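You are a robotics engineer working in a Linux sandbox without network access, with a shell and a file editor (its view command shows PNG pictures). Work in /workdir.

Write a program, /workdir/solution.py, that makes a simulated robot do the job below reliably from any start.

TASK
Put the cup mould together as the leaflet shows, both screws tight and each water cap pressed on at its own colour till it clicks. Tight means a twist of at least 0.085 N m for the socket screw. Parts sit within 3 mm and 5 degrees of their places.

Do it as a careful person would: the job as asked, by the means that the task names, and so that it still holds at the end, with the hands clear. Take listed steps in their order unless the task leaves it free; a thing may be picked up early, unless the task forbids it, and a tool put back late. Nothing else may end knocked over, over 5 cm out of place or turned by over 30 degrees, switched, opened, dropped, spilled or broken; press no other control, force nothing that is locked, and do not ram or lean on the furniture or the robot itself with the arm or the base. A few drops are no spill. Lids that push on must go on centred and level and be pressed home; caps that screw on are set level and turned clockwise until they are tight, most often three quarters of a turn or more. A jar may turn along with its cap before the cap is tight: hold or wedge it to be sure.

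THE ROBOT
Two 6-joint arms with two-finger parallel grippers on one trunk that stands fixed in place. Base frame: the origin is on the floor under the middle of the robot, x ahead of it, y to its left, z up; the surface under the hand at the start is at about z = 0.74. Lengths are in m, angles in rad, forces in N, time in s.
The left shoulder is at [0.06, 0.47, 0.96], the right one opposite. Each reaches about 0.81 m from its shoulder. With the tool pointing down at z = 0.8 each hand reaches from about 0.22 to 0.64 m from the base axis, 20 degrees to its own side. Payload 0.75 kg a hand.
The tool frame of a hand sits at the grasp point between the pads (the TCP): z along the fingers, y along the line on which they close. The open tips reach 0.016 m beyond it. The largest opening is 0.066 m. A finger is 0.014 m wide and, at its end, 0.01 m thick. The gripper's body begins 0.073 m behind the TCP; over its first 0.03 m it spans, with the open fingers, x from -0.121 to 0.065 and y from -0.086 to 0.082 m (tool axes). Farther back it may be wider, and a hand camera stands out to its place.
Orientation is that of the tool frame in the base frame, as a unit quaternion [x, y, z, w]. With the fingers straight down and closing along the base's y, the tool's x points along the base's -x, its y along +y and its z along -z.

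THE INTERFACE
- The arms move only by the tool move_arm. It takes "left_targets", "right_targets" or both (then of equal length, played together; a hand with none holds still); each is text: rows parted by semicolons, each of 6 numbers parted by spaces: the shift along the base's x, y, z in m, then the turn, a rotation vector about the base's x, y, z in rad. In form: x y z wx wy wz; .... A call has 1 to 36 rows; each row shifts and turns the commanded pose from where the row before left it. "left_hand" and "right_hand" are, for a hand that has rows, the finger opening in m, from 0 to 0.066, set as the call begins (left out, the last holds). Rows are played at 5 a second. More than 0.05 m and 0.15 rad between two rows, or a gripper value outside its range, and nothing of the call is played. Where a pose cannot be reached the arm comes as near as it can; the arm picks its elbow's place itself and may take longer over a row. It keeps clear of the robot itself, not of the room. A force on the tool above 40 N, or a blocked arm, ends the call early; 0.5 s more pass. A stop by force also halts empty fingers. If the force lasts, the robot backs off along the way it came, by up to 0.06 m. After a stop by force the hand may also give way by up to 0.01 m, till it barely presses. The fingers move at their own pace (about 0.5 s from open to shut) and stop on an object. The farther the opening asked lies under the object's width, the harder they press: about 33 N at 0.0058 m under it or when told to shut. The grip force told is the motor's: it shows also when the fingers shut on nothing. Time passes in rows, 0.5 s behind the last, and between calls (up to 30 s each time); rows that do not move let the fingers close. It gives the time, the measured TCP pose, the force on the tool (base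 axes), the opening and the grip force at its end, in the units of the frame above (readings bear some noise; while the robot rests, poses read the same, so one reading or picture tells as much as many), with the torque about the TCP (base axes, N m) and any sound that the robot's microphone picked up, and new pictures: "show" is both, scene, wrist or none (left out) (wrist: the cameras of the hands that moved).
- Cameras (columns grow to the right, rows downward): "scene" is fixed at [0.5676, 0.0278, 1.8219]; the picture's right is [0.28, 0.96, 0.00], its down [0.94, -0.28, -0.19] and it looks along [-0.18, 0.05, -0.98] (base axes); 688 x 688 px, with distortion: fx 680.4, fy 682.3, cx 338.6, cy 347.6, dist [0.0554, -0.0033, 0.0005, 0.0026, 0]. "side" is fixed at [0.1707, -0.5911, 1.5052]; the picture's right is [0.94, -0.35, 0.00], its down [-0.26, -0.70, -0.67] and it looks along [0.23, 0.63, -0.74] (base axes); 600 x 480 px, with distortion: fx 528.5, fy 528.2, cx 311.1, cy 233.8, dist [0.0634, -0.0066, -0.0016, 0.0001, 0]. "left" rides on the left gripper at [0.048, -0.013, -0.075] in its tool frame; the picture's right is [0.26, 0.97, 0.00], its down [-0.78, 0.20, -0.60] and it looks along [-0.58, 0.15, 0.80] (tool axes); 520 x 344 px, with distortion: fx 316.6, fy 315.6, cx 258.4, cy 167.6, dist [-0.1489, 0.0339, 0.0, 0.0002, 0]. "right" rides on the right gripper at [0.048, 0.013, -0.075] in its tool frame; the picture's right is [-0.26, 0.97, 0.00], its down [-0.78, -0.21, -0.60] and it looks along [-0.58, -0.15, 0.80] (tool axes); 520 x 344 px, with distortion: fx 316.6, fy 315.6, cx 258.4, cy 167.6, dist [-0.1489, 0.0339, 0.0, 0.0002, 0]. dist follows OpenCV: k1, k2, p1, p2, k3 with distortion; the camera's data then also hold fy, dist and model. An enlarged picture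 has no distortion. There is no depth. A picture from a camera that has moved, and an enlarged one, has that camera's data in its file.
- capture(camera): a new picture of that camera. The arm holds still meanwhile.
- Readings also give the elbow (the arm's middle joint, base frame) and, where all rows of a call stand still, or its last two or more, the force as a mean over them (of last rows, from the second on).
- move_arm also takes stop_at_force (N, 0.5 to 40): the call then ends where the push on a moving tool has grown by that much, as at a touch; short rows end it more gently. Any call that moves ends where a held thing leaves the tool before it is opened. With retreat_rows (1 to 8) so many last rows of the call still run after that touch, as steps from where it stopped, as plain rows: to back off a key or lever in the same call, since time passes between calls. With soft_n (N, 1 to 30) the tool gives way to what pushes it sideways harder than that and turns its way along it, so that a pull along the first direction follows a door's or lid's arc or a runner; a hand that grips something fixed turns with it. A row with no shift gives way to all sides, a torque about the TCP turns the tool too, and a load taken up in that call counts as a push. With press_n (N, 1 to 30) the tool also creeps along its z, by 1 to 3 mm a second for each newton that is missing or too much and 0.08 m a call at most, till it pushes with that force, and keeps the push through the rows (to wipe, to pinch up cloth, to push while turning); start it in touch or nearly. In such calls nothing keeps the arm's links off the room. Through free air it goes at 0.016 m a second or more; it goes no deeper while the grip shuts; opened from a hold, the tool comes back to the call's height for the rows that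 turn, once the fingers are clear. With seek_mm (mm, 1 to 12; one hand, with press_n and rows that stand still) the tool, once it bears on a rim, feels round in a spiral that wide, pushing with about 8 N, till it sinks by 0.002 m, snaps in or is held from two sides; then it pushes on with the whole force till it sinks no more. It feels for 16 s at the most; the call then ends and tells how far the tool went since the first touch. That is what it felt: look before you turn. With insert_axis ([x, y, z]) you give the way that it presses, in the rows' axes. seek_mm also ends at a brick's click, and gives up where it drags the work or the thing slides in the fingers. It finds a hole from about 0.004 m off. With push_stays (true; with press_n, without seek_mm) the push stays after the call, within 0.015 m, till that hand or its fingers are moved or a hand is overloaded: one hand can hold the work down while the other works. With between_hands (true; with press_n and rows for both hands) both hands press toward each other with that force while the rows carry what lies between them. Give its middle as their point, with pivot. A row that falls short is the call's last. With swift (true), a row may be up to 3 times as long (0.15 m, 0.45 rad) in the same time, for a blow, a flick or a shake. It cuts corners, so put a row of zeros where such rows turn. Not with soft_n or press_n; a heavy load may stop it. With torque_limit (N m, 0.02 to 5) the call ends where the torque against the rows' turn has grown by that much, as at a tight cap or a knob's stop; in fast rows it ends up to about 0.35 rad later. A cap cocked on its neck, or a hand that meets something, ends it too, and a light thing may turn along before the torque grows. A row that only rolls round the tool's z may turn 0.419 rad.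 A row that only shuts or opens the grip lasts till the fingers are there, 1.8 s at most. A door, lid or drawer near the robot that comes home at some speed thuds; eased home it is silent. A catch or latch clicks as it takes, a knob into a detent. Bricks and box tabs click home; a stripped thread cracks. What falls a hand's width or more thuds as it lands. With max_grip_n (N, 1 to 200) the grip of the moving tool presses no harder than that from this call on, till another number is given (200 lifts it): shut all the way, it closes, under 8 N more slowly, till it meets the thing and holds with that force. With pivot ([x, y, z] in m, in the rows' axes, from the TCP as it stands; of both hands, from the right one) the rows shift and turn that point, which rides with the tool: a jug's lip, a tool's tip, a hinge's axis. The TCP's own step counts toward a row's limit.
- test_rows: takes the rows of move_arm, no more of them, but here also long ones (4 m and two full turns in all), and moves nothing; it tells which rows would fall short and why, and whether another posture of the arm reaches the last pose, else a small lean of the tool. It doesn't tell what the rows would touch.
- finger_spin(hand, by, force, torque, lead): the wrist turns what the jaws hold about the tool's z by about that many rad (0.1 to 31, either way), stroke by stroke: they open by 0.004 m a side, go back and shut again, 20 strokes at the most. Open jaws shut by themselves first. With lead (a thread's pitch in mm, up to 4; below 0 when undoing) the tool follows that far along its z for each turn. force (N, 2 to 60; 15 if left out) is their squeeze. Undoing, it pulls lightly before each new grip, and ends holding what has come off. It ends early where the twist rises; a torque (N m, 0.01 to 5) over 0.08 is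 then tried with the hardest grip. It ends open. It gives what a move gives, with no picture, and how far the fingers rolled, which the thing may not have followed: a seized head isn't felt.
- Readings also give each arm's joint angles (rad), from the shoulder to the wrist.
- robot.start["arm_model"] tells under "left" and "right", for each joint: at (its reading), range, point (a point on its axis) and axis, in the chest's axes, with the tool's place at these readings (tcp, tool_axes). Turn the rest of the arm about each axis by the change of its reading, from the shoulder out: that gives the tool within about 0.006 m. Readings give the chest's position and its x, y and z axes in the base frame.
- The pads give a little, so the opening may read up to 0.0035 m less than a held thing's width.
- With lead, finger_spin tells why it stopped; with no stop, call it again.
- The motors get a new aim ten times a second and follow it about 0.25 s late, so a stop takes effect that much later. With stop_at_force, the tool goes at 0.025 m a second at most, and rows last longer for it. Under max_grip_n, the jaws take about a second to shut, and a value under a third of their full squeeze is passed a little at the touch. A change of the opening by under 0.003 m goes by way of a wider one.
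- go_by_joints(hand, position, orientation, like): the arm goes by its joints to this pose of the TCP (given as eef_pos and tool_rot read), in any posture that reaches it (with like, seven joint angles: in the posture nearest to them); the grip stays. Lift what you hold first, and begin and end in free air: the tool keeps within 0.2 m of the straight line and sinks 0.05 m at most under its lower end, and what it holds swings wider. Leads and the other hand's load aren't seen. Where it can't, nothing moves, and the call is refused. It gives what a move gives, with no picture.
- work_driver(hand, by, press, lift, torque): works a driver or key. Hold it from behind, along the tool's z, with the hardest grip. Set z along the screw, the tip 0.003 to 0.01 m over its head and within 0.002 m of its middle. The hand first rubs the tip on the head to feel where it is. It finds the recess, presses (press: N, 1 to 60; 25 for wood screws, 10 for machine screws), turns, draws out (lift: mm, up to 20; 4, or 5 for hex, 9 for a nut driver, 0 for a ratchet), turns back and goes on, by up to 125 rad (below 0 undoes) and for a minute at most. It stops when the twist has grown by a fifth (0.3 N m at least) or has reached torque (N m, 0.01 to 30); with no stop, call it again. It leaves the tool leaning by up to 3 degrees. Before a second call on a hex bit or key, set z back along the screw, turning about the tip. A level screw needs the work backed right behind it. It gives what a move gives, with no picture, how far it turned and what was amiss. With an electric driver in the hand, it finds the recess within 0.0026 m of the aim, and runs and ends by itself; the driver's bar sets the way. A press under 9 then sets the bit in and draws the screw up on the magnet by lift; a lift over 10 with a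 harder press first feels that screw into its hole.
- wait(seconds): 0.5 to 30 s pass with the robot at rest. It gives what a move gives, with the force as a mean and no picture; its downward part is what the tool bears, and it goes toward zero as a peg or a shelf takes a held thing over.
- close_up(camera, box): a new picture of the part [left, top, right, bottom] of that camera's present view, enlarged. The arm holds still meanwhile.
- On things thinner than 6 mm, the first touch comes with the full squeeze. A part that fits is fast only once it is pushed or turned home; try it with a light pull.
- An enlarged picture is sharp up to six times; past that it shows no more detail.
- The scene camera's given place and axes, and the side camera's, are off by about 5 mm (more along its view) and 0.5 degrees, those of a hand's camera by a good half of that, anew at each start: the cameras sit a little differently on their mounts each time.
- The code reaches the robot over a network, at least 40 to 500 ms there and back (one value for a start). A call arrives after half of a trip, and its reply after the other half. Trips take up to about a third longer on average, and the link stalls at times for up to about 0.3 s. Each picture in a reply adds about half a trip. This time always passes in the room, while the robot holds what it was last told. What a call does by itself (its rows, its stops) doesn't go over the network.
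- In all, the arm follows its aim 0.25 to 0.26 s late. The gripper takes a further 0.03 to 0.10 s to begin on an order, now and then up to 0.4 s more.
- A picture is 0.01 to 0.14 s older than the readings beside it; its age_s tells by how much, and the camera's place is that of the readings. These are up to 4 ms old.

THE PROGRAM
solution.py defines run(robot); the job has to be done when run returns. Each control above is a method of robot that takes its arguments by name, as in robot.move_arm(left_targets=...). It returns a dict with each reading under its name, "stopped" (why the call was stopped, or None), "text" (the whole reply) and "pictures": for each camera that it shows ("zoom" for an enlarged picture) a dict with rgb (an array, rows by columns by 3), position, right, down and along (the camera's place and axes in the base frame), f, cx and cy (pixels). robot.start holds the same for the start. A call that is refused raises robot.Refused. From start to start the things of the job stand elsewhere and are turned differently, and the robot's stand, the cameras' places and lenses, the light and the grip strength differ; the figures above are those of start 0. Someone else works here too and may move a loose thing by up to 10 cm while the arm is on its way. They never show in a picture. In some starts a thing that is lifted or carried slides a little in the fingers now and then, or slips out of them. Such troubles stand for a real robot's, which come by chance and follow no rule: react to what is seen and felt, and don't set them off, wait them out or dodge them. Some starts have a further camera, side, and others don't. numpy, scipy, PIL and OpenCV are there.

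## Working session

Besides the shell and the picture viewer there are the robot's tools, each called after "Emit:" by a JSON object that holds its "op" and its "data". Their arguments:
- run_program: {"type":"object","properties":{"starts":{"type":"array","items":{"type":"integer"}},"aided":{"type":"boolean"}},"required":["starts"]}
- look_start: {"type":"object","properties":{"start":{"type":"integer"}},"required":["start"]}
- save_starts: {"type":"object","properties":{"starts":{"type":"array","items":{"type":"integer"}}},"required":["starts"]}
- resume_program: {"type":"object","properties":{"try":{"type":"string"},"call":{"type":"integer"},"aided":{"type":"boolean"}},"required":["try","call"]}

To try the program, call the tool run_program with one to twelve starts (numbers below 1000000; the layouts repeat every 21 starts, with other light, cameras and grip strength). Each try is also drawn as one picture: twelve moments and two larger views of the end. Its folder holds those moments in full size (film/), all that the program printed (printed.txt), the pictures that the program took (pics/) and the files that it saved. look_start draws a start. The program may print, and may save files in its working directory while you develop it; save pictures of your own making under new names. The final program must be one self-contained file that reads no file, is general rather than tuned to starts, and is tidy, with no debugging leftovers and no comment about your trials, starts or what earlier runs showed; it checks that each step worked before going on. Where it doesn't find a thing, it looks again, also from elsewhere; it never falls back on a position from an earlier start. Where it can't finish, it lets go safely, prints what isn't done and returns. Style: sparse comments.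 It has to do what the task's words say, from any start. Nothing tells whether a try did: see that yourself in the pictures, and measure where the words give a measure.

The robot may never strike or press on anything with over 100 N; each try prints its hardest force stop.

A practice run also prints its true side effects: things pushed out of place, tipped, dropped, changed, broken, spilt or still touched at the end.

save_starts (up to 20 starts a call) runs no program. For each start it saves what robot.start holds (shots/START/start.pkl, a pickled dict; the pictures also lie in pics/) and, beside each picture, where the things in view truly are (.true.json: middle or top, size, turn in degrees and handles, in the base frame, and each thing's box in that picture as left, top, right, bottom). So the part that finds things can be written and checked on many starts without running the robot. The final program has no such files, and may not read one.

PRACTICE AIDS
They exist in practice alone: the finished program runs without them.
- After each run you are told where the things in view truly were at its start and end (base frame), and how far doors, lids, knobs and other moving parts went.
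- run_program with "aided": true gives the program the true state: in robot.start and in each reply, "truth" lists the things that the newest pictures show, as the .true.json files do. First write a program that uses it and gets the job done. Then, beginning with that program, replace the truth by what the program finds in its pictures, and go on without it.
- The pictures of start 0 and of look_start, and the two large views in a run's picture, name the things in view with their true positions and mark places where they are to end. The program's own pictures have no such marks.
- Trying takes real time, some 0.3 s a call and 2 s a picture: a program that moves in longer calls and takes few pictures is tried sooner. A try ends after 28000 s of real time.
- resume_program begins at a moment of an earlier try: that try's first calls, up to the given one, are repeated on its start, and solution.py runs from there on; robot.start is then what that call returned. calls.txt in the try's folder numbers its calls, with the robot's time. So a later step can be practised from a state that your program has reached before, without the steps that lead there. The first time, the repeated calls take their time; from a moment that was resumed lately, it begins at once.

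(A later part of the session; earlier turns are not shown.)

```bash
cd /workdir; cat src/order.py src/fitter.py
```

```text
# In the leaflet's order: the part, its places (mm, the mould's axes), the height of its foot there,
# and the height at which it meets a rim on the way down.
Step = namedtuple("Step", "kind places foot rim")
STEPS = [Step("core", [(30, 0), (-30, 0)], 12, 32),
         Step("ring", [(30, 0), (-30, 0)], 32, 54),
         Step("pillar", [(72, 0), (-72, 0)], 12, 32),
         Step("stripper", [(0, 0)], 32, 82),
         Step("cavity", [(0, 0)], 42, 82),
         Step("insert", [(30, 0), (-30, 0)], 42, 70),
         Step("runner", [(0, 0)], 70, 82),
         Step("screw", [(57, 17), (-57, -17)], 70, 84),
         Step("bush", [(0, 0)], 70.5, 84),
         Step("collar", [(0, 0)], 84, 96),
         Step("red cap", [(112, -36)], 12, 28),
         Step("blue cap", [(-112, -36)], 12, 28)]
STAGE = {step.kind: k for k, step in enumerate(STEPS)}
SCREW_HOME, SCREW = 0.066, 0.024
DETOUR = 30
Move = namedtuple("Move", "thing plan goal final")


class Planner:
    """Chooses the next move: a part into the mould, or to a handier spot on the table."""

    def __init__(self, world, arms):
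        self.world, self.arms, self.times, self.laid = world, arms, {}, []
        feet = np.vstack([apply(t.T, s.skin) for t in world.things if t.kind != "leaflet" for s in t.solids])
        self.table = ConvexHull(feet[:, :2]).equations

    def waiting(self, kind=None):
        return [t for t in self.world.things if t.loose and not t.placed and kind in (None, t.kind)]

    def goals(self, kind):
        """The places for this kind that are still empty."""
        step, side = STEPS[STAGE[kind]], (self.world.red_side if "cap" in kind else 1, 1)
        goals = [self.world.one("base").T @ pose(p=np.r_[np.multiply(place, side), step.foot] * MM) for place in step.places]
        filled = [t.T[:2, 3] for t in self.world.things if t.placed and t.kind == kind]
        return [G for G in goals if all(np.linalg.norm(p - G[:2, 3]) > 0.01 for p in filled)]

    def foreseen(self, stage, *but):
        """The bodies as they will stand when that step begins."""
        stay = [t.body for t in self.world.things if t not in but and (t.placed or STAGE.get(t.kind, stage) >= stage)]
        return stay + [(SHAPES[step.kind], G) for step in STEPS[:stage] for G in self.goals(step.kind)]

    def stances(self, bodies, kind, T, taking):
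        room = Room(bodies)
        return [Stances(room, arm, kind, T, taking) for arm in self.arms]

    def take_cost(self, thing, bodies):
        return min(s.least() for s in self.stances(bodies, thing.kind, thing.T, True))

    def time_for(self, thing, stage):
        """The step at which the part is best picked up: the growing mould may bar the way to it later."""
        if thing not in self.times:
            own, extra = STAGE[thing.kind], DETOUR / 3 if thing.kind == "screw" else DETOUR
            costs = {own: self.take_cost(thing, self.foreseen(own, thing))}
            if costs[own] > extra:
                for k in range(own - 1, stage - 1, -1):
                    costs[k] = extra + self.take_cost(thing, self.foreseen(k, thing))
            self.times[thing] = min(costs, key=costs.get)
            log("   time for", thing.kind, {k: round(c) if c < 1e9 else c for k, c in costs.items()}) if len(costs) > 1 else 0  #D
        return self.times[thing]

    def direct(self, thing, goal, bodies):
        """The best plan to carry the part to its goal, and the cost of doing so directly or by a detour."""
        takes, puts = self.stances(bodies, thing.kind, thing.T, True), self.stances(bodies, thing.kind, goal, False)
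        plan = NO_PLAN
        for pair in zip(takes, puts):
            plan = carry(*pair, plan)
        if plan.cost < DETOUR:
            return plan, plan.cost
        return plan, min(plan.cost, DETOUR + min(s.least() for s in takes) + 1.5 * min(s.least() for s in puts))

    def spots(self, kind, bodies, arms, distance=0.54, crosswise=False):
        """Free places on the table, those first that are roomy and handy for these arms."""
        if kind == "key":
            return [upright(yaw, p) for p in self.world.rack_holes() for yaw in np.arange(6) * np.pi / 6]
        points = np.array([(x, y, TABLE) for x in np.arange(*AREA[:, 0], 0.02) for y in np.arange(*AREA[:, 1], 0.02)])
        yaws = np.radians(np.arange(0, 180, 30)) if kind in PLATES else [0]
        poses = np.array([upright(yaw, p) for p in points for yaw in yaws])
        skin = SHAPES[kind][0].skin
        P = apply_each(poses, skin[::1 + len(skin) // 60])
        inside = np.all([(P[..., :2] @ side[:2]).max(1) < -side[2] for side in self.table], 0)
        poses, clear = poses[inside], gap(P[inside], bodies, 0.08).min(1)
        costs = ((0.08 - clear) / 0.025) ** 2
        for arm in arms:
            d = (poses[:, :3, 3] - SHOULDER[arm.side]) * (1, 1, 0)
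            costs += ((np.linalg.norm(d, axis=1) - distance) / 0.09) ** 2
            if kind in PLATES:
                costs += 2 * (1 - ((d * poses[:, :3, int(crosswise)]).sum(1) ** 2 / (d * d).sum(1)))
        out = []
        for T in poses[np.argsort(costs)][clear[np.argsort(costs)] > 0.012]:
            if all(np.linalg.norm((T - U)[:3, 3]) > 0.035 or abs(wrap(yaw_of(T) - yaw_of(U))) > 0.6 for U in out):
                out.append(T)
                if len(out) == 12:
                    break
        return out

    def detour(self, thing, goal):
        """The best move to a spot from which the part can be taken to its goal when its time comes."""
        kind, best, least = thing.kind, None, np.inf
        now, then = self.world.bodies(thing), self.foreseen(STAGE[kind], thing)
        room, later = Room(now), Room(then)
        for takes, puts in product(self.stances(now, kind, thing.T, True), self.stances(then, kind, goal, False)):
            bound = takes.least() + 1.5 * puts.least()
            for spot in self.spots(kind, now, (takes.arm, puts.arm)) if bound < least else ():
                if bound + 4 < least:
                    plan = carry(takes, Stances(room, takes.arm, kind, spot, False))
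                    if plan.cost < least:
                        cost = plan.cost + carry(Stances(later, puts.arm, kind, spot, True), puts).cost
                        if cost < least:
                            best, least = Move(thing, plan, spot, False), cost
        return best

    def lay_anew(self, thing):
        """A move that sets a round part down, by any hold that will do, where the usual holds can take it."""
        kind, bodies, best, least = thing.kind, self.world.bodies(thing), None, np.inf
        room, holds = Room(bodies), loose_holds(kind)
        for arm in self.arms:
            takes = Stances(room, arm, kind, thing.T, True, holds)
            bound = takes.least()
            for (extra, posture), spot in product(set_downs(kind), self.spots(kind, bodies, [arm], 0.44)[:8]):
                if bound + extra + 10 < least:
                    T = spot @ posture
                    then = extra + Stances(room, arm, kind, T, True).least()
                    if bound + then < least:
                        plan = carry(takes, Stances(room, arm, kind, T, False, holds))
                        if plan.cost + then < least:
                            best, least = Move(thing, plan, T, False), plan.cost + then
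        return best

    def turn_over(self, thing):
        """A move that lays a plate the right way up or, failing that, leads there: it goes by way of standing on end."""
        kind, bodies = thing.kind, self.world.bodies(thing)
        room, holds = Room(bodies), loose_holds(kind)
        spots = {arm: self.spots(kind, bodies, [arm], 0.47, True) for arm in self.arms}

        def best_move(arm, T, extra, count):
            takes, best = Stances(room, arm, kind, T, True, holds), (np.inf, None)
            for goal in (spot @ posture for spot in spots[arm][:count] for cost, posture in set_downs(kind) if cost == extra):
                plan = carry(takes, Stances(room, arm, kind, goal, False, holds)) if takes.bounds.min() < np.inf else NO_PLAN
                if plan.cost + extra < best[0]:
                    then = best_move(arm, goal, extra - 20, 3)[0] if extra else 0
                    best = min(best, (plan.cost + then, Move(thing, plan, goal, False)), key=first)
            return best

        for extra in (0, 20, 40):
            move = min((best_move(arm, thing.T, extra, 12 - extra // 5) for arm in self.arms), key=first)[1]
            if move:
                return move

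    def aside(self, thing):
        moves = (self.detour(thing, goal) for goal in self.goals(thing.kind))
        return next((move for move in moves if move), None)

    def next_move(self, stage):
        kind = STEPS[stage].kind
        for thing in self.waiting():
            if thing.overturned and self.laid.count(thing) < 6:
                self.laid.append(thing)
                move = self.turn_over(thing)
                if move:
                    return move
            if thing.kind != kind and self.time_for(thing, stage) <= stage:
                self.times[thing] = STAGE[thing.kind]
                move = self.aside(thing)
                if move:
                    return move
        things, goals, options = self.waiting(kind), self.goals(kind), []
        for (i, thing), (j, goal) in product(enumerate(things), enumerate(goals)):
            plan, cost = self.direct(thing, goal, self.world.bodies(thing))
            then = 0
            if cost < np.inf and len(things) == len(goals) == 2:
                then = self.direct(things[1 - i], goals[1 - j], [*self.world.bodies(*things), (thing.solids, goal)])[1]
            options.append((cost + min(then, 500), cost, Move(thing, plan, goal, True)))
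        for _, cost, move in sorted(options, key=first):
            if move.thing.round and cost > (2 if move.thing.fallen else 4) * DETOUR and move.thing not in self.laid:
                self.laid.append(move.thing)
                move = self.lay_anew(move.thing) or move
                if not move.final:
                    return move
            detour = self.detour(move.thing, move.goal) if cost < move.plan.cost else None
            if detour or move.plan.cost < np.inf:
                return detour or move
        for thing, other in product(things, self.waiting()):
            if 0 < np.linalg.norm(other.middle - thing.middle) < 0.15:
                move = self.take_cost(thing, self.world.bodies(thing, other)) < np.inf and self.aside(other)
                if move:
                    return move
        raise Trouble(f"no way to reach the {kind}" if things else f"the {kind} is not in sight")

    def refuge(self, arm):
        """A stance and a spot for setting down what the hand holds."""
        kind, bodies = arm.load.kind, self.world.bodies(arm.load)
        room, found = Room(bodies), []
        for (extra, posture), (k, spot) in product(set_downs(kind), enumerate(self.spots(kind, bodies, [arm]))):
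            stance = Stances(room, arm, kind, spot @ posture, False, [arm.hold]).best(0)
            found.append((stance.cost + extra + 0.3 * k, stance, spot @ posture))
        if not found or min(found, key=first)[0] == np.inf:
            raise Trouble(f"no room to set the {kind} down")
        return min(found, key=first)[1:]

    def strokes(self, screw):
        """The arm, hold and falling headings that give the longest stroke with a good bite on the screw's head."""
        room, foot = Room(self.world.bodies(screw)), [*screw.T[:2, 3], TABLE + SCREW_HOME]
        found = [(*stroke(room, arm, hold, foot, 7.5, 45, 180), arm, hold) for arm, hold in product(self.arms, HOLDS["head"])]
        cost, yaws, arm, hold = min(found, key=first)
        if cost == np.inf:
            raise Trouble("no way to turn the screw")
        return arm, hold, yaws

    def key_stroke(self, arm, hold, screw):
        room = Room(self.world.bodies(self.world.one("key")))
        return stroke(room, arm, hold, [*screw.T[:2, 3], TABLE + SCREW_HOME + SCREW], 2.5, 70, 110)

    def key_plans(self, screws):
        """The plan to take the key from its holder and, if the other hand must work it, the plan to take it over."""
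        key, best = self.world.one("key"), (np.inf,)
        room = Room(self.world.bodies(key))
        for arm, other in (self.arms, self.arms[::-1]):
            takes = Stances(room, arm, "key", key.T, True)
            ends = Stances(room, other, "key", key.T, True, END_HOLDS)
            for h, hold in enumerate(takes.holds):
                cost = sum(self.key_stroke(arm, hold, screw)[0] for screw in screws)
                if cost < best[0]:
                    take = takes.best(h)
                    best = min(best, (cost + take.cost, Plan(0, arm, hold, take, take), None), key=first)
                for e, end in enumerate(END_HOLDS):
                    fetch = ends.best(e)
                    if hold.lean + end.lean > 1.75 and cost + fetch.cost + DETOUR < best[0]:
                        best = (cost + fetch.cost + DETOUR, Plan(0, other, end, fetch, fetch), (arm, hold))
        if best[0] == np.inf:
            raise Trouble("no way to work the key")
        return best[1:]

    def meeting(self, giver, taker, hold):
        """The key's pose, in the giver's terms, in which the two hands meet at most ease."""
        heading, height = -np.sign(SHOULDER[giver.side][1]) * np.pi / 2, TRAVEL + 0.036 - giver.hold.tool[2, 3]
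        places = grid((X, 0.1, 0.025), (Y, 0.1, 0.025)) + (0.38, 0, height)
        poses = np.array([upright(heading + turn, p) for p in places for turn in (-0.3, -0.15, 0, 0.15, 0.3)])
        tools = ((giver, poses @ giver.hold.tool), (taker, poses @ HALF_TURN @ hold.tool))
        return poses[sum(strain(arm, T) + strain(arm, backed(T, LOOK_BACK)) for arm, T in tools).argmin()]


PECKS = 24
COARSE = np.array([0.002, 0.002, 0.001, 0.03, 0.03, 0.03])
SNUG = np.array([0.001, 0.001, 0.0008, 0.02, 0.02, 0.03])
FINE = np.array([0.0005, 0.0005, 0.0015, 0.012, 0.012, 0.05])


class Fitter(Scout):
    """Takes things up and puts them in their places."""

    def take(self, thing, plan):
        arm, kind, hold, stance = plan.arm, thing.kind, plan.hold, plan.take
        turn, giver = stance.turn, self.other(arm)

        def part():
            return thing.T @ turn

        self.travel(arm, arm.way_up(backed(part() @ hold.tool, LOOK_BACK), 0, stance.back - LOOK_BACK), stance.opening)
        arm.opening, arm.retreat = stance.opening, (0, stance.back - LOOK_BACK)
        self.look_at(arm, thing)
        arm.line(backed(part() @ hold.tool, 0.02), 0.012)
        arm.retreat = (0, stance.back - 0.02)
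        self.look_at(arm, thing, 6)
        tool = part() @ hold.tool
        arm.retreat = (0, stance.back)
        self.close_in(arm, thing, tool, COARSE if hold.width > 0.015 and stance.cost < 5 else SNUG)
        log("   at grasp", (small_motion(arm.tool() @ inv(tool), apply(tool, PINCH)) * 1e3).round(1))  #D
        if hold.sink:
            arm.set_fingers(hold.width + 0.0035)
            arm.dip(apply(tool, PINCH), hold.sink + (arm.tool() - tool)[2, 3])
            log("   sunk", (small_motion(arm.tool() @ inv(tool), apply(tool, PINCH)) * 1e3).round(1), arm.read("contact_force"))  #D
        arm.set_fingers(0)
        log("   gripped", arm.width, arm.read("gripper_force"), (small_motion(arm.tool() @ inv(tool), apply(tool, PINCH)) * 1e3).round(1))  #D
        if not -0.0045 < arm.width - hold.width < 0.002:
            raise Trouble(f"the fingers missed the {kind}")
        grip = inv(hold.tool)
        grip[[0, 2], 3] = (inv(arm.tool()) @ part())[[0, 2], 3]
        arm.load, arm.hold, arm.grip, arm.retreat, arm.shown = thing, hold, grip, stance.way, 1.0
        arm.first_grip = grip  #D
        if giver.load is thing:
            self.let_go(giver, stance, arm.held())
            self.withdraw(giver)
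        self.withdraw(arm)
        log("   lifted", arm.width, arm.read("contact_force"))  #D
        arm.check_grip(arm.view())

    def close_in(self, arm, thing, tool, slack):
        """Brings the open fingers round a part; in a tight place they come down where there is most room."""
        pinch, bodies = apply(tool, PINCH), self.world.bodies(None if thing.round else thing)
        P = apply_each(np.array([tool, backed(tool, 0.006)]), hand_points(arm.side, arm.opening, 4)).reshape(-1, 3)
        shifts = grid((tool[:3, 0], 0.0041, 0.001), (tool[:3, 1], 0.0021, 0.001))
        room = gap(P[gap(P, bodies, 0.01) < 0.009] + shifts[:, None], bodies, 0.004).min(1, initial=0.004)
        beside = pose(p=shifts[(room - 0.2 * np.linalg.norm(shifts, axis=1)).argmax()]) @ tool
        log("   room", round(room[len(room) // 2] * 1e3, 1), round(room.max() * 1e3, 1), ((beside - tool)[:3, 3] * 1e3).round(1))  #D
        for attempt in range(3):
            if attempt or room[len(room) // 2] < 0.0035:
                arm.line(backed(beside, 0.014), 0.005, free=not attempt)
                arm.settle(backed(beside, 0.014), pinch, SNUG * (1, 1, 2, 1, 1, 1), 5)
            arm.line(backed(beside, 0.003), 0.005)
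            if any(arm.settle(tool, pinch, widen * slack, 4) for widen in (1, 1.5, 2 + 0.7 * attempt)):
                return
            log("NOTE not settled", (small_motion(arm.tool() @ inv(tool), pinch) * 1e3).round(1))  #D
        raise Trouble("the fingers do not get round the part")

    def withdraw(self, arm):
        """Leaves by the way that was planned, gently at first."""
        way = arm.way_up(arm.tool(), *arm.retreat)
        if len(way) > 1:
            gentle = [T for A, B in zip(way, way[1:3]) for T in straight(A, B, 0.005)]
            arm.go(gentle + way[3:], free=False)
        arm.retreat = (0, 0)

    def off(self, arm, goal):  #D
        x = small_motion(inv(goal) @ arm.held(), np.zeros(3))  #D
        return np.r_[x[:3] * 1e3, np.degrees(x[3:])].round(2)  #D

    def let_go(self, arm, stance, T):
        arm.load.T, arm.load, arm.retreat = T, None, (0, stance.back)
        arm.relax()
        arm.set_fingers(stance.opening)
        arm.line(backed(arm.tool(), 0.04), 0.008, free=False)
        arm.retreat = (0, stance.back - 0.04)

    def stand(self, arm, stance, spot):
        """Sets the part down on the table."""
        thing, T = arm.load, spot @ stance.turn

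        def height():
            return (arm.held() - T)[2, 3]

        def look():
            view = arm.view()
            arm.check_grip(view)
            arm.locate(view, self.world.bodies(thing, self.world.one("leaflet")), [thing.body], doubt=0.001)

        self.travel(arm, arm.way_up(raised(T, 0.016) @ inv(arm.grip)))
        look()
        for _ in range(4):
            arm.settle(raised(T, 0.004) @ inv(arm.grip), T[:3, 3], np.array([0.003, 0.003, 0.0015, 0.012, 0.012, 0.05]), 8)
            T[:2, 3] = arm.held()[:2, 3]
            for _ in range(4):
                if height() > 0.0004:
                    arm.line(raised(arm.tool(), -0.0003 - height()), 0.002, free=False)
                    log("   lowered", self.off(arm, T), arm.read("contact_force"))  #D
            look()
            log("   standing", self.off(arm, T))  #D
            if height() < 0.002 and (thing.round and thing.fallen or arm.held()[2, :3] @ T[2, :3] > np.cos(0.04)):
                break
        x = small_motion(arm.held() @ inv(T), T[:3, 3]) * (1, 1, 0, 0, 0, 1)
        self.let_go(arm, stance, motion(x, T[:3, 3]) @ T)
        self.look_at(arm, thing)
        self.withdraw(arm)

    def aim_at(self, arm, mouth, slack, tries=4):
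        """Holds the load over the mouth, on the line along which the shoulder will lower it."""
        point = mouth[:3, 3]
        for height in (0.003, None):
            height = height or max(arm.held()[2, 3] - point[2], 0.001)
            arm.settle(pose(p=height * arm.slant(point)) @ mouth @ inv(arm.grip), point, slack, tries)
        log("   ready", self.off(arm, mouth), (((arm.held()[:3, 3] - point) - arm.slant(point) * (arm.held()[2, 3] - point[2]))[:2] * 1e3).round(2))  #D

    def lower(self, arm, seat):
        """Lowers the load toward its seat for as long as it goes."""
        before = np.inf
        while 0.001 < (arm.held() - seat)[2, 3] < before - 0.003:
            before = (arm.held() - seat)[2, 3]
            arm.line(raised(seat, max(before - 0.011, 0)) @ inv(arm.grip), 0.003, free=False)
            log("   down", self.off(arm, seat), arm.read("contact_force"))  #D

    def peck(self, arm, target, mouth, then):
        """Sets the tip of a thin thing on the mouth of its hole again and again, till it sinks in.

        The other hand watches, keeping clear of the poses that the thing is then to take."""
        point, unseen = mouth[:3, 3], 0
        arm.line(raised(mouth, 0.009) @ inv(arm.grip), 0.005)
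        posts = self.posts(arm, point, [T @ inv(arm.grip) for T in then])
        self.watch(arm, target, point, posts)
        log("   hovering", self.off(arm, mouth))  #D
        for attempt in range(PECKS):
            self.aim_at(arm, mouth, FINE * (0.8, 0.8, 0.7, 1.5, 1.5, 0.6))
            arm.dip(point, arm.held()[2, 3] - point[2] + 0.003)
            log("   dipped", self.off(arm, mouth), arm.read("contact_force"))  #D
            unseen = 0 if self.watch(arm, target, point, posts) else unseen + 1
            x, y, z = arm.held()[:3, 3] - point
            log("   pecked", self.off(arm, mouth))  #D
            if not unseen and z < -0.0016 and np.hypot(x, y) < (0.0035 if z < -0.004 else 0.002):
                log("NOTE pecks", arm.load.kind, target.kind, attempt + 1)  #D
                return
            for _ in range(3):
                if arm.held()[2, 3] < point[2] + 0.0012:
                    arm.dip(point, arm.held()[2, 3] - point[2] - 0.003)
            if unseen > 2:
                break
        raise Trouble(f"the {arm.load.kind} does not go into its hole")

    def fit(self, arm, stance, goal):
        """Puts the part into the mould: it is rubbed round the rim till it sinks, and then pressed home."""
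        thing, base = arm.load, self.world.one("base")
        step, plate, cap = STEPS[STAGE[thing.kind]], thing.kind in PLATES, "cap" in thing.kind
        rim = (step.rim - step.foot) * MM
        host = base if plate or cap else self.world.top()
        half_turns = round((yaw_of(host.T) - yaw_of(base.T)) / np.pi)
        level = upright(yaw_of(base.T) + np.pi * half_turns, [*base.T[:2, 3], host.T[2, 3]])
        place = inv(level) @ goal @ stance.turn
        slack = FINE * (1, 1, 1, 1, 1, 0.12) * 1.5 if plate else FINE
        clicks = arm.clicks

        def seat(height=0.0):
            return raised(host.T @ place, height)

        def off():
            return (arm.held() - seat())[:3, 3]

        def height():
            return off()[2] + 0.05 * plate * abs(arm.held()[2, 0])

        def inside():
            return height() < rim - 0.004 and np.hypot(*off()[:2]) < 0.007

        def cocked():
            return arm.held()[2, 2] < np.cos(0.035)

        def rub_in():
            anew = True
            for attempt in range(12):
                if anew:
                    arm.line(seat(rim + 0.005) @ inv(arm.grip), 0.005, free=attempt == 0)
                    self.sight(arm)
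                    log("   hover", self.off(arm, seat()))  #D
                    self.aim_at(arm, seat(rim), slack, 3)
                    arm.dip(seat(rim)[:3, 3], off()[2] - rim + 0.0005)
                    log("   touch", self.off(arm, seat()), arm.read("contact_force"))  #D
                arm.rub(arm.held()[:3, 3], 6 + attempt % 3, 0.001 + 0.0004 * min(attempt, 6), -off() * (1, 1, 0))
                log("   rubbed", self.off(arm, seat()), arm.read("contact_force"))  #D
                self.sight(arm)
                log("   now at", self.off(arm, seat()))  #D
                if inside():
                    log("NOTE slow fit", thing.kind, attempt) if attempt > 2 else 0  #D
                    return
                anew = attempt % 3 == 2 or cocked()
            raise Trouble(f"the {thing.kind} does not go in")

        def press_home():
            for push in (6, 10, 14, 18, 22, 26) if cap else (6, 9, 12):
                self.lower(arm, seat())
                arm.rub(arm.held()[:3, 3], push, 0.00017 * min(push - 6, 6), -off() * (1, 1, 0) * (push > 6))
                log("   pressed", push, self.off(arm, seat()), arm.read("contact_force"))  #D
                self.sight(arm)
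                log("   sits", self.off(arm, seat()))  #D
                if arm.clicks > clicks if cap else height() < 0.0015 + 0.0001 * (push - 6):
                    return True
                if cap and push > 6 and height() > 0.0035 or plate and cocked():
                    break
            return False

        self.travel(arm, arm.way_up(seat(max(stance.way[0], rim + 0.014)) @ inv(arm.grip)))
        self.sight(arm)
        arm.retreat, home = (stance.way[0], 0), False
        try:
            if thing.kind == "screw":
                self.peck(arm, host, seat(rim), [seat()])
                self.lower(arm, seat(0.001))
                self.park(self.other(arm))
            else:
                for _ in range(5 if cap else 1):
                    if not home:
                        rub_in()
                        home = press_home()
        except Trouble:
            if not (arm.lost_load() or inside()):
                raise
        self.let_go(arm, stance, arm.held())
        self.confirm(arm, thing, seat(), home)
        self.withdraw(arm)

    def confirm(self, arm, thing, seat, pressed):
        """Checks in a picture that the part which was let go sits in its place."""
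        view = self.sight(arm, thing)
        others, fits = [*self.world.bodies(thing), arm.own_fingers()], []
        for T in (seat,) if pressed else (seat, raised(seat, (thing.T - seat)[2, 3]), thing.T):
            D, share, _ = align(view, [(thing.solids, T)], others, T[:3, 3], [0.0005, 0.0005, 0.004, 0.01, 0.01, 0.005],
                                (12, 8, 6, 4, 3, 2, 2))
            fits.append((share, D @ T))
        share, T = max(fits, key=first)
        log("   placed", thing.kind, pressed, round(share, 2), (small_motion(T @ inv(seat), seat[:3, 3]) * 1e3).round(1))  #D
        if share < (0.3 if pressed else 0.42):
            raise Trouble(f"the {thing.kind} is not in its place")
        x, y, z = (T - seat)[:3, 3]
        thing.placed = pressed or "cap" not in thing.kind and max(np.hypot(x, y), z) < 0.0022
        thing.T, self.wanted = seat if thing.placed else T, None
        if not thing.placed:
            raise Trouble(f"the {thing.kind} does not go home")
```

```bash
cd /workdir; cat src/job.py src/scout.py
```

```text
THREAD_TURNS, PITCH = 4, 0.001
# The twist is reckoned from the motors, so it must read well over the 0.085 N m that are asked for.
TIGHT, AMPLE = 0.2, 0.27
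SIXTH, PLAY = np.radians([60, 8])


class Job(Fitter):
    """Builds the mould in the leaflet's order."""

    def __init__(self, robot):
        super().__init__(robot)
        self.planner = self.key_plan = self.worker = self.key_yaw = self.was = self.unread = None
        self.seated, self.places, self.strokes = [], [], Counter()

    def run_in(self, screw):
        """Turns the screw down by strokes of the whole hand about its axis, till the fingers slide on it."""
        arm, hold, yaws = self.planner.strokes(screw)
        log("run in", arm.side, np.degrees(hold.lean), np.degrees(yaws[[0, -1]]), hold.tool[:3, 3])  #D
        plate, opening = self.world.top(), hold.openings[0]
        place, screw.heading, firm = (inv(plate.T) @ screw.T)[:, 3], None, False

        def at(yaw, height=0.0):
            screw.T[:2, 3] = (plate.T @ place)[:2]
            return upright(yaw, [*screw.T[:2, 3], TABLE + SCREW_HOME + height]) @ hold.tool

        self.travel(arm, arm.way_up(at(yaws[0], 0.012)), opening)
        arm.opening, arm.retreat = opening, (0.02, 0)
        while self.strokes[screw, "hand"] < 60:
            self.strokes[screw, "hand"] += 1
            left = 2 * np.pi * THREAD_TURNS - screw.turned
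            screw.T[2, 3] = TABLE + SCREW_HOME + PITCH * max(left / 2 / np.pi, 0)
            view, head = self.sight(arm, screw), apply(screw.T, 0.021 * UP)
            if left < 0:
                near, before = arm.enlarge(view, head, 0.03), screw.heading
                keep("socket", CALLS[3], screw.T.copy(), near)  #D
                screw.heading, clear = socket_heading(near, screw.T, [arm.own_fingers()])
                log("   heading", np.degrees(screw.heading).round(1), round(clear, 2))  #D
                if firm and before is not None and abs(wrap(6 * (screw.heading - before))) < 1:
                    self.seated.append(screw)
                    log("NOTE seated", np.degrees(screw.turned).round())  #D
                    return self.withdraw(arm)
            height = max(screw.T[2, 3] - TABLE - SCREW_HOME - 0.001, 0.0007)
            arm.line(at(yaws[0], height + 0.001), 0.004)
            arm.settle(at(yaws[0], height), head, SNUG * (1, 1, 0.8, 1, 1, 1), 4 if left > 0 else 7)
            arm.relax(0)
            log("   shut", arm.width, (small_motion(arm.tool() @ inv(at(yaws[0])), head) * 1e3).round(1))  #D
            yaw, bite = yaws[0], 0.0065 < arm.width < 0.0108
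            firm = bite and (arm.tool() - at(yaw, height))[2, 3] < 0.0016
            if bite:
                span = left + 0.6 if left >= 0 else SIXTH / 2 + 0.01
                arm.go([at(y, height) for y in yaws[1:] if yaws[0] - y < span], free=False)
                yaw -= wrap(yaws[0] - yaw_of(arm.tool() @ inv(hold.tool)) - 2) + 2
                screw.turned += yaws[0] - yaw
            log("   turned", np.degrees(screw.turned).round(), arm.width, arm.read("contact_force"), arm.read("wrist_torque"), (small_motion(arm.tool() @ inv(at(yaw)), head) * 1e3).round(1))  #D
            arm.relax(opening)
            arm.go([at(yaw, 0.006), *(at(y, 0.012) for y in np.linspace(yaw, yaws[0], 2 + int((yaws[0] - yaw) / 0.14)))])
        raise Trouble("the screw does not run down")

    def hand_over(self, giver, hold):
        taker = self.other(giver)
        self.travel(giver, [self.planner.meeting(giver, taker, hold) @ inv(giver.grip)])
        giver.check_grip(giver.view())
        stance = Stance(0, HALF_TURN, hold.openings[0], LOOK_BACK, (0, 0))
        self.take(giver.load, Plan(0, taker, hold, stance, stance))

    def fetch_key(self):
        """Gives the arm that holds the key ready for work."""
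        key = self.world.one("key")
        if not any(arm.load for arm in self.arms):
            self.key_plan, self.worker = self.planner.key_plans(self.seated)
            log("key", self.key_plan.arm.side, np.degrees(self.key_plan.hold.lean), self.key_plan.take, self.worker and np.degrees(self.worker[1].lean))  #D
            self.wanted, self.key_yaw = key, yaw_of(key.T @ self.key_plan.take.turn)
            self.take(key, self.key_plan)
        if self.worker and self.key_plan.arm.load:
            self.hand_over(self.key_plan.arm, self.worker[1])
        return next(arm for arm in self.arms if arm.load)

    def tighten(self, screw):
        """Turns the seated screw on with the key, a little at a time, till the twist has risen or the stroke ends."""
        def twist():
            shaft = (arm.held() - arm.tool())[:3, 3] * (1, 1, 0)
            return (arm.read("wrist_torque") - np.cross(shaft, arm.read("contact_force")))[2]

        arm = self.fetch_key()
        yaws = self.planner.key_stroke(arm, arm.hold, screw)[1]
        self.strokes[screw, "key"] += 1
        if yaws is None or self.strokes[screw, "key"] > 14:
            raise Trouble("the key does not get the screw tight")
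        start = yaws[0] - (yaws[0] - screw.heading) % SIXTH
        heads = [upright(yaw, apply(screw.T, SCREW * UP)) for yaw in np.arange(start, yaws[-1] - 0.01, -PLAY / 2)]
        log("stroke", np.degrees([yaws[0], start, yaws[-1]]).round())  #D
        self.travel(arm, arm.way_up(raised(heads[0], 0.025) @ inv(arm.grip)))
        arm.go([raised(heads[0], 0.025) @ pose(rz(turn)) @ inv(arm.grip) for turn in (PLAY / 2, PLAY, PLAY, PLAY / 2, 0)])
        idle = twist()
        log("   idle", round(idle, 3), arm.read("wrist_torque"))  #D
        self.sight(arm)
        arm.retreat = (0.02, 0)
        self.peck(arm, screw, heads[0], heads[::5] + heads[-1:])
        depth, self.unread = (arm.held() - heads[0])[2, 3], screw
        for head in heads[2:]:
            arm.go([raised(head, depth) @ inv(arm.grip)], free=False, push=4.0)
            screw.twist = twist() - idle
            log("   turned", round(screw.twist, 3), self.off(arm, head), arm.read("contact_force"), arm.read("wrist_torque"), arm.width)  #D
            if screw.twist > AMPLE or wrap(yaw_of(arm.held()) - yaw_of(head)) > 0.045:
                break
        log("NOTE twist", round(screw.twist, 2), np.degrees(start - yaw_of(head)).round())  #D
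        self.ease_out(arm)
        self.withdraw(arm)

    def ease_out(self, arm):
        """Takes the twist off the key and wiggles it out of the socket."""
        arm.relax()
        start = arm.held()
        turns = np.r_[0.6 * PLAY, [1.2 * PLAY] * 2, 1.2 * PLAY + 0.05 * np.sin(np.arange(17) * np.pi / 2)]
        heights = np.r_[0, 0, 0, np.linspace(0, 0.01, 17)]
        poses = [raised(start, height) @ pose(rz(turn)) @ inv(arm.grip) for turn, height in zip(turns, heights)]
        arm.go(poses[:3], free=False)
        log("   turned back", self.off(arm, start), arm.read("contact_force"), arm.read("wrist_torque"), arm.width)  #D
        arm.go(poses[3:], free=False)
        log("   eased out", self.off(arm, start), arm.read("contact_force"), arm.read("wrist_torque"), arm.width)  #D

    def read_socket(self, screw):
        """Reads the heading of the screw's socket, for the next stroke of the key."""
        arm, head = min(self.arms, key=lambda a: a.load is not None), apply(screw.T, SCREW * UP)
        self.park(self.other(arm))
        vantages = list(self.vantages(arm, head, [self.other(arm).tool()]))
        if not vantages:
            raise Trouble("no way to see the screw")
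        self.travel(arm, [min(vantages, key=lambda v: v[1][2] / (v[1] @ v[1]))[0]], OPEN)
        near = arm.enlarge(self.sight(arm, screw), head, 0.03)
        keep("socket", CALLS[3], screw.T.copy(), near)  #D
        screw.heading, self.unread = socket_heading(near, screw.T, [])[0], None
        log("NOTE heading", np.degrees(screw.heading).round(1))  #D

    def return_key(self):
        arm, stance, holder = self.key_plan.arm, self.key_plan.take, self.world.one("holder")
        if not arm.load:
            self.hand_over(self.other(arm), self.key_plan.hold)
        key, home = arm.load, upright(self.key_yaw, apply(holder.T, IN_HOLDER[:3, 3]))
        mouth = raised(home, (HOLDER - KEY_FOOT) * MM)
        self.travel(arm, arm.way_up(raised(mouth, 0.02) @ inv(arm.grip)))
        self.sight(arm)
        arm.retreat = stance.way
        self.peck(arm, holder, mouth, [home])
        self.lower(arm, home)
        self.park(self.other(arm))
        self.let_go(arm, stance, home)
        self.look_at(arm, key)
        self.wanted = None
        self.withdraw(arm)

    def carry_out(self, move):
        arm, thing = move.plan.arm, move.thing
        log(thing.kind, arm.side, np.degrees(move.plan.hold.lean).round(), [(round(s.cost, 1), round(yaw_of(s.turn), 2), *np.round([s.opening, s.back, *s.way], 3).tolist()) for s in move.plan[3:]], thing.T[:3, 3], move.goal[:3, 3], move.final)  #D
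        self.wanted, self.was = thing, Thing(thing.kind, thing.T)
        arm.mishaps[thing.kind, move.plan.hold.lean] += 1
        self.take(thing, move.plan)
        (self.fit if move.final else self.stand)(arm, move.plan.put, move.goal)
        arm.mishaps[thing.kind, move.plan.hold.lean] -= 1
        self.wanted = None

    def pull_free(self, arm):
        """Lifts the load clear. A part that sticks in the mould or in the rack is left there."""
        try:
            self.withdraw(arm)
        except Trouble:
            thing = arm.load
            if thing.kind == "key":
                self.ease_out(arm)
            elif gap(apply(arm.held(), thing.solids[0].skin), self.world.bodies(thing)).min() < 0:
                thing.T, arm.load, arm.retreat = arm.held(), None, (0, LOOK_BACK)

    def free_hands(self):
        """Takes the hands away from the work, and sets down the part that they still hold."""
        for arm in self.out[:]:
            if arm.load and not arm.lost_load():
                self.pull_free(arm)
            elif arm.load:
                arm.load.T, arm.load = arm.held(), None
            if not arm.load:
                arm.relax(max(arm.opening, arm.width))
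            self.withdraw(arm)
        for arm in self.arms:
            if arm.load and arm.load.loose:
                self.stand(arm, *self.planner.refuge(arm))
                self.wanted = None

    def recover(self):
        """Clears the hands and finds again the thing that they were at."""
        self.free_hands()
        world, thing = self.world, self.wanted
        if thing and not any(arm.load for arm in self.arms):
            if thing.kind == "key":
                self.clear_view()
                whole = world.picture("scene")
                world.find_key(whole, world.tiles("scene", whole))
            elif thing in world.things and not thing.placed:
                world.things.remove(thing)
                world.lost = [self.was, thing]
                world.on_mould = gap(np.r_[thing.middle[:2], TABLE][None], [world.one("base").body])[0] < 0.02
                self.places = [t.middle for t in world.lost][:1 + (np.linalg.norm(thing.middle - self.was.middle) > 0.08)]
            self.wanted = None
        if world.missing() and not any(arm.load for arm in self.arms):
            world.upset.update(world.missing())
            self.search(self.places)
            world.on_mould = True

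    def next_move(self, stage):
        """Where there seems to be no way to a part, its place is doubted."""
        try:
            return self.planner.next_move(stage)
        except Trouble:
            for thing in self.planner.waiting(STEPS[stage].kind)[-1:]:
                self.wanted = self.was = thing
                self.world.not_there += [thing] * (not thing.examined)
            raise

    def advance(self, stage):
        """Takes the next action of this step of the leaflet; False when none is left."""
        screws = [t for t in self.world.things if t.kind == "screw" and t.placed]
        loose, slack = [t for t in screws if t not in self.seated], [t for t in screws if t.twist < TIGHT]
        if self.planner.goals(STEPS[stage].kind):
            self.carry_out(self.next_move(stage))
        elif loose:
            self.run_in(loose[0])
        elif self.unread in slack:
            self.read_socket(self.unread)
        elif slack:
            self.tighten(slack[0])
        elif any(arm.load for arm in self.arms):
            self.return_key()
        else:
            return False
        return True

    def assemble(self):
        for stage in range(len(STEPS)):
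            troubles, troubled, busy = 0, False, True
            while busy:
                try:
                    if troubled:
                        self.recover()
                    troubled = False
                    busy = self.advance(stage)
                except Trouble as trouble:
                    log("TROUBLE", trouble)  #D
                    troubles, troubled = troubles + 1, True
                    if troubles > 9:
                        raise

    def prepare(self):
        self.clear_view()
        self.world.find_parts(*self.world.find_fixtures("scene"))
        log("missing", self.world.missing())  #D
        for arm in self.arms:
            self.calibrate(arm)
        self.search()
        self.planner = Planner(self.world, self.arms)

    def undone(self):
        things = self.world.things
        left = [f"fitting the {kind}" for kind in STAGE if sum(t.placed and t.kind == kind for t in things) < COUNT[kind]]
        left += ["tightening the screws"] * (sum(t.twist >= TIGHT for t in things) < 2)
        return ", ".join(left or ["putting the key back"])

    def put_down(self, arm):
        """Lowers the load onto whatever lies under it, and lets go."""
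        bottom = apply(arm.held(), arm.load.solids[-1].skin)[:, 2].min()
        with suppress(Trouble):
            arm.line(raised(arm.tool(), TABLE - bottom), 0.005, free=False, stop_at_force=15)
        self.let_go(arm, NO_STANCE._replace(back=LOOK_BACK), arm.held())

    def finish(self):
        """Leaves both hands empty and clear of the work."""
        for attempt in range(5):
            with suppress(Trouble, self.robot.Refused):
                for arm in self.arms:
                    if arm.load and attempt > 1:
                        self.put_down(arm)
                self.free_hands()
                if any(arm.load for arm in self.arms):
                    self.return_key()
                for arm in self.out[:]:
                    self.park(arm)
                return

    def work(self):
        try:
            self.prepare()
            self.assemble()
        except (Trouble, self.robot.Refused) as trouble:
            log("NOTE gave up:", trouble)  #D
            print(f"Gave up: {trouble}. Not done: {self.undone()}.")
        finally:
            self.finish()


PARKING = (0.92, 1.5, -1.4)
ROBOT_STAND = [slab(400, 1600, 700, 845, at=(-5, 0))]
STAR = np.vstack([np.eye(3), -np.eye(3)])
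ROUGH = np.array([0.001, 0.001, 0.001, 1e-4, 1e-4, 1e-4])


def cloud(arm, poses):
    """Points on the forearm, the hand and its load, in all these poses."""
    P = [hand_points(arm.side, OPEN, 20)]
    if arm.load:
        P += [apply(arm.grip, s.skin[::4]) for s in arm.load.solids]
    forearms = [np.linspace(*chain(arm.side, q)[1][2:4], 13) for q in ik(arm.side, np.array(poses))]
    return np.vstack([*apply_each(np.array(poses), np.vstack(P)), *(np.vstack(forearms)[:, None] + 0.04 * STAR)])


def well_apart(vantages, count):
    """The poses of those vantages that, between them, fix a point best."""
    sights = [(T, (np.eye(3) - np.outer(ray, ray) / (ray @ ray)) / (ray @ ray)) for T, ray in vantages]
    groups = combinations(sights[::1 + len(sights) // (24 if count > 2 else 200)], min(count, len(sights)))
    return [T for T, _ in min(groups, key=lambda g: np.trace(np.linalg.inv(sum(s for _, s in g) + 0.1 * np.eye(3))))]


class Scout:
    """Moves both arms about the table, and looks with them."""

    def __init__(self, robot):
        self.robot = robot
        self.world = World(robot)
        self.arms = [Arm(robot, side) for side in ("left", "right")]
        self.out, self.wanted = list(self.arms), None

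    def other(self, arm):
        return self.arms[1 - self.arms.index(arm)]

    def clearance(self, arm, poses):
        P, other = cloud(arm, poses), self.other(arm)
        beside = cKDTree(cloud(other, [other.tool()])).query(P)[0].min() - 0.015
        return min(gap(P, self.world.bodies(arm.load)).min(), beside)

    def route(self, arm, T):
        """A way up to travelling height and across to T that is within reach and clear of things."""
        up = arm.way_up(arm.tool())
        roll = arm.joints(up[-1])[5]
        up += [up[-1] @ pose(rz(-np.sign(roll) * turn)) for turn in np.arange(0.12, abs(roll) - 2.5, 0.12)]
        a, b = arm.polar(up[-1]), arm.polar(T)
        choices = [[]] + [[np.r_[c[0], r, c[2:]] for c in (a, b)] for r in (0.5, 0.43, 0.36)]
        choices += [[np.r_[(a[0] + b[0]) / 2, 0.3, a[2], (a[3] + b[3]) / 2, 0]]]
        choices += [[np.r_[c[0], r, c[2] + rise, c[3], 0] for c in (a, b)] for r, rise in ((0.4, 0), (0.27, 0.03), (0.4, 0.07))]
        choices += [[c + (0, 0, rise, 0, 0) for c in (a, b)] for rise in (0.05, 0.1)]
        least = min(0.012, self.clearance(arm, [up[-1], T]) - 0.002)
        for via in choices:
            across = np.array(arm.sweep(a, *via, b))
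            if arm.reaches(across[:-1]).all() and self.clearance(arm, across) > least:
                return up[1:] + list(across[:-1]) + [T]
            log("   barred", a.round(2), b.round(2), arm.reaches(across[:-1]).mean().round(2), arm.joints(across)[:, 4].min().round(2), round(self.clearance(arm, across), 3), round(least, 3))  #D
        raise Trouble(f"no way for the {arm.side} arm")

    def travel(self, arm, way, opening=None):
        """Goes to the upper end of the way, and down it."""
        other = self.other(arm)
        if other in self.out and not other.load:
            self.park(other)
        self.out = [arm] + [other] * (other in self.out)
        arm.go(self.route(arm, way[-1]) + way[-2::-1], opening)

    def park(self, arm, bearing=PARKING[0]):
        arm.go(self.route(arm, arm.folded(bearing)))
        self.out = [a for a in self.out if a is not arm] + [arm] * (bearing < 0)

    def clear_view(self):
        """Parks each arm where it hides least of the table from the scene camera."""
        eye = np.array(self.robot.start["pictures"]["scene"]["position"])
        for arm in sorted(self.arms, key=lambda a: a not in self.out):
            bearing = min(PARKING, key=lambda b: arm.shadow(arm.folded(b), eye) + 0.02 * PARKING.index(b))
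            if arm in self.out or bearing != PARKING[0]:
                self.park(arm, bearing)

    def lookout(self, arm, point, turn, lean, distance=None):
        """A pose at travelling height from which the hand's camera looks at the point, or as near as it gets."""
        bearing = np.arctan2(*(point - SHOULDER[arm.side])[1::-1])
        R = tool_rot(bearing + turn, lean)
        eye, along = R @ arm.mount[:3, 3], R @ rot((0, 0.1, 0)) @ arm.mount[:3, 2]
        distance = distance or np.hypot(*along[:2]) * (point[2] - TRAVEL - eye[2]) / along[2]
        return arm.ascent(pose(R, [*(point - eye)[:2] - distance * along[:2] / np.hypot(*along[:2]), TRAVEL]), 0)[0]

    def calibrate(self, arm):
        world, views = self.world, []
        centre = world.one("base").middle
        own = min((t.middle for t in world.things if t.loose), key=lambda p: abs(p[1] - 0.8 * SHOULDER[arm.side][1]))
        for point, turn, lean in ((own, 0, 0), (centre, 0, 0.05), (centre, 0.7, 0.15), (centre, -0.7, 0.15), (centre, 0, 0.4)):
            T = self.lookout(arm, point, turn, lean)
            if arm.reaches(T):
                self.travel(arm, [T], OPEN)
                views.append(arm.view())
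        arm.calibrate_mount(views)
        bodies = world.bodies(world.one("leaflet"))
        shares = [arm.locate(view, bodies, doubt=0.0003) for view in views[1:] + views[:1]]
        if sum(share > 0.55 for share in shares) < 2:
            raise Trouble(f"the {arm.side} hand's camera does not find the mould")
        for view in views:
            view.T = arm.tool(view.q) @ arm.mount
            world.look_with_hand(view, arm.own_fingers(view.q))

    def look_round(self, place, turn=0.0):
        """Looks at what stands round this place on the table with a hand's camera."""
        point, options = np.r_[place[:2], TABLE], []
        for arm, lean in product(self.arms, (0.3, 0.5, 0.7, 0.9)):
            T = self.lookout(arm, point, turn, lean)
            if arm.reaches(T) and self.clearance(arm, [T]) > 0.02:
                x, y, z = apply(inv(T @ arm.mount), point)
                options.append((np.hypot(x / z, y / z + 0.1) + 0.2 * lean + 0.2 * (arm not in self.out), arm, T))
        if options:
            _, arm, T = min(options, key=first)
            self.travel(arm, [T], OPEN)
            view = arm.view()
            arm.locate(view, self.world.bodies(self.world.one("leaflet")), doubt=0.001)
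            self.world.look_with_hand(view, arm.own_fingers())

    def look_from_above(self):
        self.clear_view()
        return self.world.look_again("scene")

    def search(self, places=()):
        """Looks for the missing parts: at the likely places, then from the scene camera, then all over the table."""
        def look(how, *where):
            known, changes = world.things[:], ()
            with suppress(Trouble):
                changes = how(*where) if world.missing() else ()
                for thing in [t for t in world.things if t not in known and t.kind in world.upset and t.round]:
                    self.examine(thing, True)
            return changes

        world = self.world
        for place in places:
            look(self.look_round, place)
        for place, kind in product([*look(self.look_from_above), *places[:1]] if world.upset else (), sorted(world.upset)):
            if kind in world.missing() and kind not in PLATES:
                foot = np.r_[place[:2], TABLE]
                level = heights(foot, [t.body for t in world.things if t.kind == "base" or t.kind in PLATES])
                world.things.append(Thing(kind, pose(p=foot + level * UP)))
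                self.examine(world.things[-1], False)
        for turn, place in product((0.8, -0.8), places):
            look(self.look_round, place, turn)
        for k, y in enumerate(np.arange(-0.45, 0.5, 0.18)):
            for x in (0.33, 0.5, 0.65)[::(-1) ** k]:
                look(self.look_round, (x, y))

    def examine(self, thing, seen):
        """Makes sure, in enlarged pictures from several sides, of a part that may have fallen over."""
        world, point, looks = self.world, thing.middle, []
        found = [(arm, list(self.vantages(arm, point, [self.other(arm).folded(PARKING[0])], thing))) for arm in self.arms]
        arm, vantages = max(found, key=lambda f: len(f[1]) + 5 * (f[0] in self.out))
        for post in well_apart(vantages, 3):
            self.travel(arm, [post], OPEN)
            view = arm.view()
            arm.locate(view, world.bodies(thing, world.one("leaflet")), doubt=0.001)
            near = arm.enlarge(view, point, 0.16)
            near.white = table_colour(view, [arm.own_fingers(), *world.bodies()])
            looks.append((near, arm.own_fingers()))
            keep("examine", CALLS[3], thing.kind, thing.T.copy(), arm.own_fingers()[1], arm.width, near.white, near)  #D
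        score, T = world.best_posture(thing, looks) if looks else (seen, thing.T)
        log("NOTE examined", thing.kind, seen, round(score, 2), Thing(thing.kind, T).middle, T[:3, 2].round(2))  #D
        tell_truth(thing.kind)  #D
        world.things.remove(thing)
        if score > 0.34 and not world.taken(thing.kind, T):
            world.things.append(Thing(thing.kind, T))
            world.things[-1].examined = True
        elif seen:
            world.not_there.append(thing)

    def look_at(self, arm, thing, reach=9):
        """Sets a standing part's place right from the hand's picture."""
        world, view = self.world, arm.view()
        others = world.bodies(thing, world.one("leaflet"))
        arm.locate(view, [*others, thing.body], doubt=0.001)
        others += [arm.own_fingers(), self.other(arm).own_fingers()]
        T = slide(view, thing.solids, thing.T, others, reach, 0.004 if self.other(arm).load is thing else 1e-6)
        shown = true_face(view, thing.kind, T, others) if thing.kind in PLATES and thing.kind in world.upset else T
        score = match(view, thing.solids, shown, others)[0]
        log("   seen", thing.kind, round(score, 2), ((T - thing.T)[:3, 3] * 1e3).round(1))  #D
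        if score < 0.36:
            world.not_there.append(Thing(thing.kind, thing.T))
            raise Trouble(f"the {thing.kind} is not where it was")
        thing.T = shown
        if shown is not T:
            self.wanted = None
            raise Trouble(f"the {thing.kind} lies the other way up")

    def sight(self, arm, but=None):
        """Takes a picture at the mould, and from it the places of the hand, its load and the top plate."""
        view, things = arm.view(), self.world.things
        if arm.load:
            arm.check_grip(view)
        fixed = [t for t in things if t is not but and (t.placed or t.kind in ("base", "rack", "holder"))]
        hiding = [t.body for t in things if t.kind != "leaflet" and t not in fixed]
        arm.locate(view, [t.body for t in fixed], [*hiding, self.other(arm).own_fingers()])
        top = self.world.top()
        if top.loose and top is not but:
            others = [*self.world.bodies(top), arm.own_fingers()]
            D, seen, _ = align(view, [top.body], others, top.T[:3, 3], [4e-4, 4e-4, 1e-6, 1e-6, 1e-6, 0.002], (3, 2, 2))
            if seen > 0.6:
                top.T = D @ top.T
            log("   top", round(seen, 2), ((top.T - self.world.one("base").T)[:2, 3] * 1e3).round(2))  #D
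        return view

    def vantages(self, arm, point, poses, but=None):
        """The poses, clear of the other hand in these poses, from which the point shows; each with its line of sight."""
        other = self.other(arm)
        taken, bodies = cKDTree(cloud(other, poses)), self.world.bodies(other.load, but)
        screens = [*bodies, other.own_fingers(), (ROBOT_STAND, np.eye(4))]
        for turn, lean, distance in product(np.linspace(-1.2, 1.2, 9), (0.2, 0.45, 0.7, 0.9), (0.15, 0.22, 0.28, 0.34, 0.42)):
            T = self.lookout(arm, point, turn, lean, distance)
            eye, (x, y, z) = (T @ arm.mount)[:3, 3], apply(inv(T @ arm.mount), point)
            if abs(x) < 0.25 * z and -0.4 * z < y < 0.15 * z and strain(arm, T) < 5:
                P, marks = cloud(arm, [T]), point + np.outer((0.002, 0.015), UP)
                if taken.query(P)[0].min() > 0.04 and gap(P, bodies).min() > 0.02:
                    if not hidden(marks, eye, [*screens, (fingers(OPEN, 3.0), T)]).any():
                        yield T, point - eye

    def posts(self, arm, point, poses):
        """Two vantages from which the other hand sees where something is."""
        found = list(self.vantages(self.other(arm), point, [*poses, *arm.way_up(arm.tool(), *arm.retreat)]))
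        log("   posts", len(found), [((T @ self.other(arm).mount)[:3, 3] - point).round(2) for T in well_apart(found, 2)])  #D
        return well_apart(found, 2)

    def watch(self, arm, target, point, posts):
        """Measures, with the other hand's camera, how the load stands to the target at the point; False if unseen."""
        helper, thing, world, looks = self.other(arm), arm.load, self.world, []
        arm.feel_load()
        thing.T = arm.held()
        for post in posts:
            if np.linalg.norm((helper.tool() - post)[:3, 3]) > 0.01:
                self.travel(helper, [post], OPEN)
            view, hands = helper.view(), [arm.own_fingers(), helper.own_fingers()]
            helper.locate(view, world.bodies(thing, world.one("leaflet")), [thing.body, *hands], 0.0005)
            near = helper.enlarge(view, (point + thing.T[:3, 3]) / 2 + 0.01 * UP, 0.065)
            D, seen, _ = pinpoint(near, [target.body], [*world.bodies(target), *hands], point, np.diag(ROUGH) ** 2)
            log("   target", round(seen, 2), (small_motion(D, point)[:3] * 1e3).round(2))  #D
            if seen > 0.3:
                view.T, near.T = inv(D) @ view.T, inv(D) @ near.T
            looks += [(picture, [*world.bodies(thing), *hands]) for picture in (view, near)[thing.kind != "key":]]
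            keep("watch", CALLS[3], target.kind, target.T.copy(), thing.kind, thing.T.copy(), None, arm.own_fingers()[1], arm.width, view, near)  #D
        thing.T, score = track(looks, *thing.body) if looks else (thing.T, 1.0)
        arm.grip = inv(arm.tool()) @ thing.T
        posts.reverse()
        return score > 0.3
```

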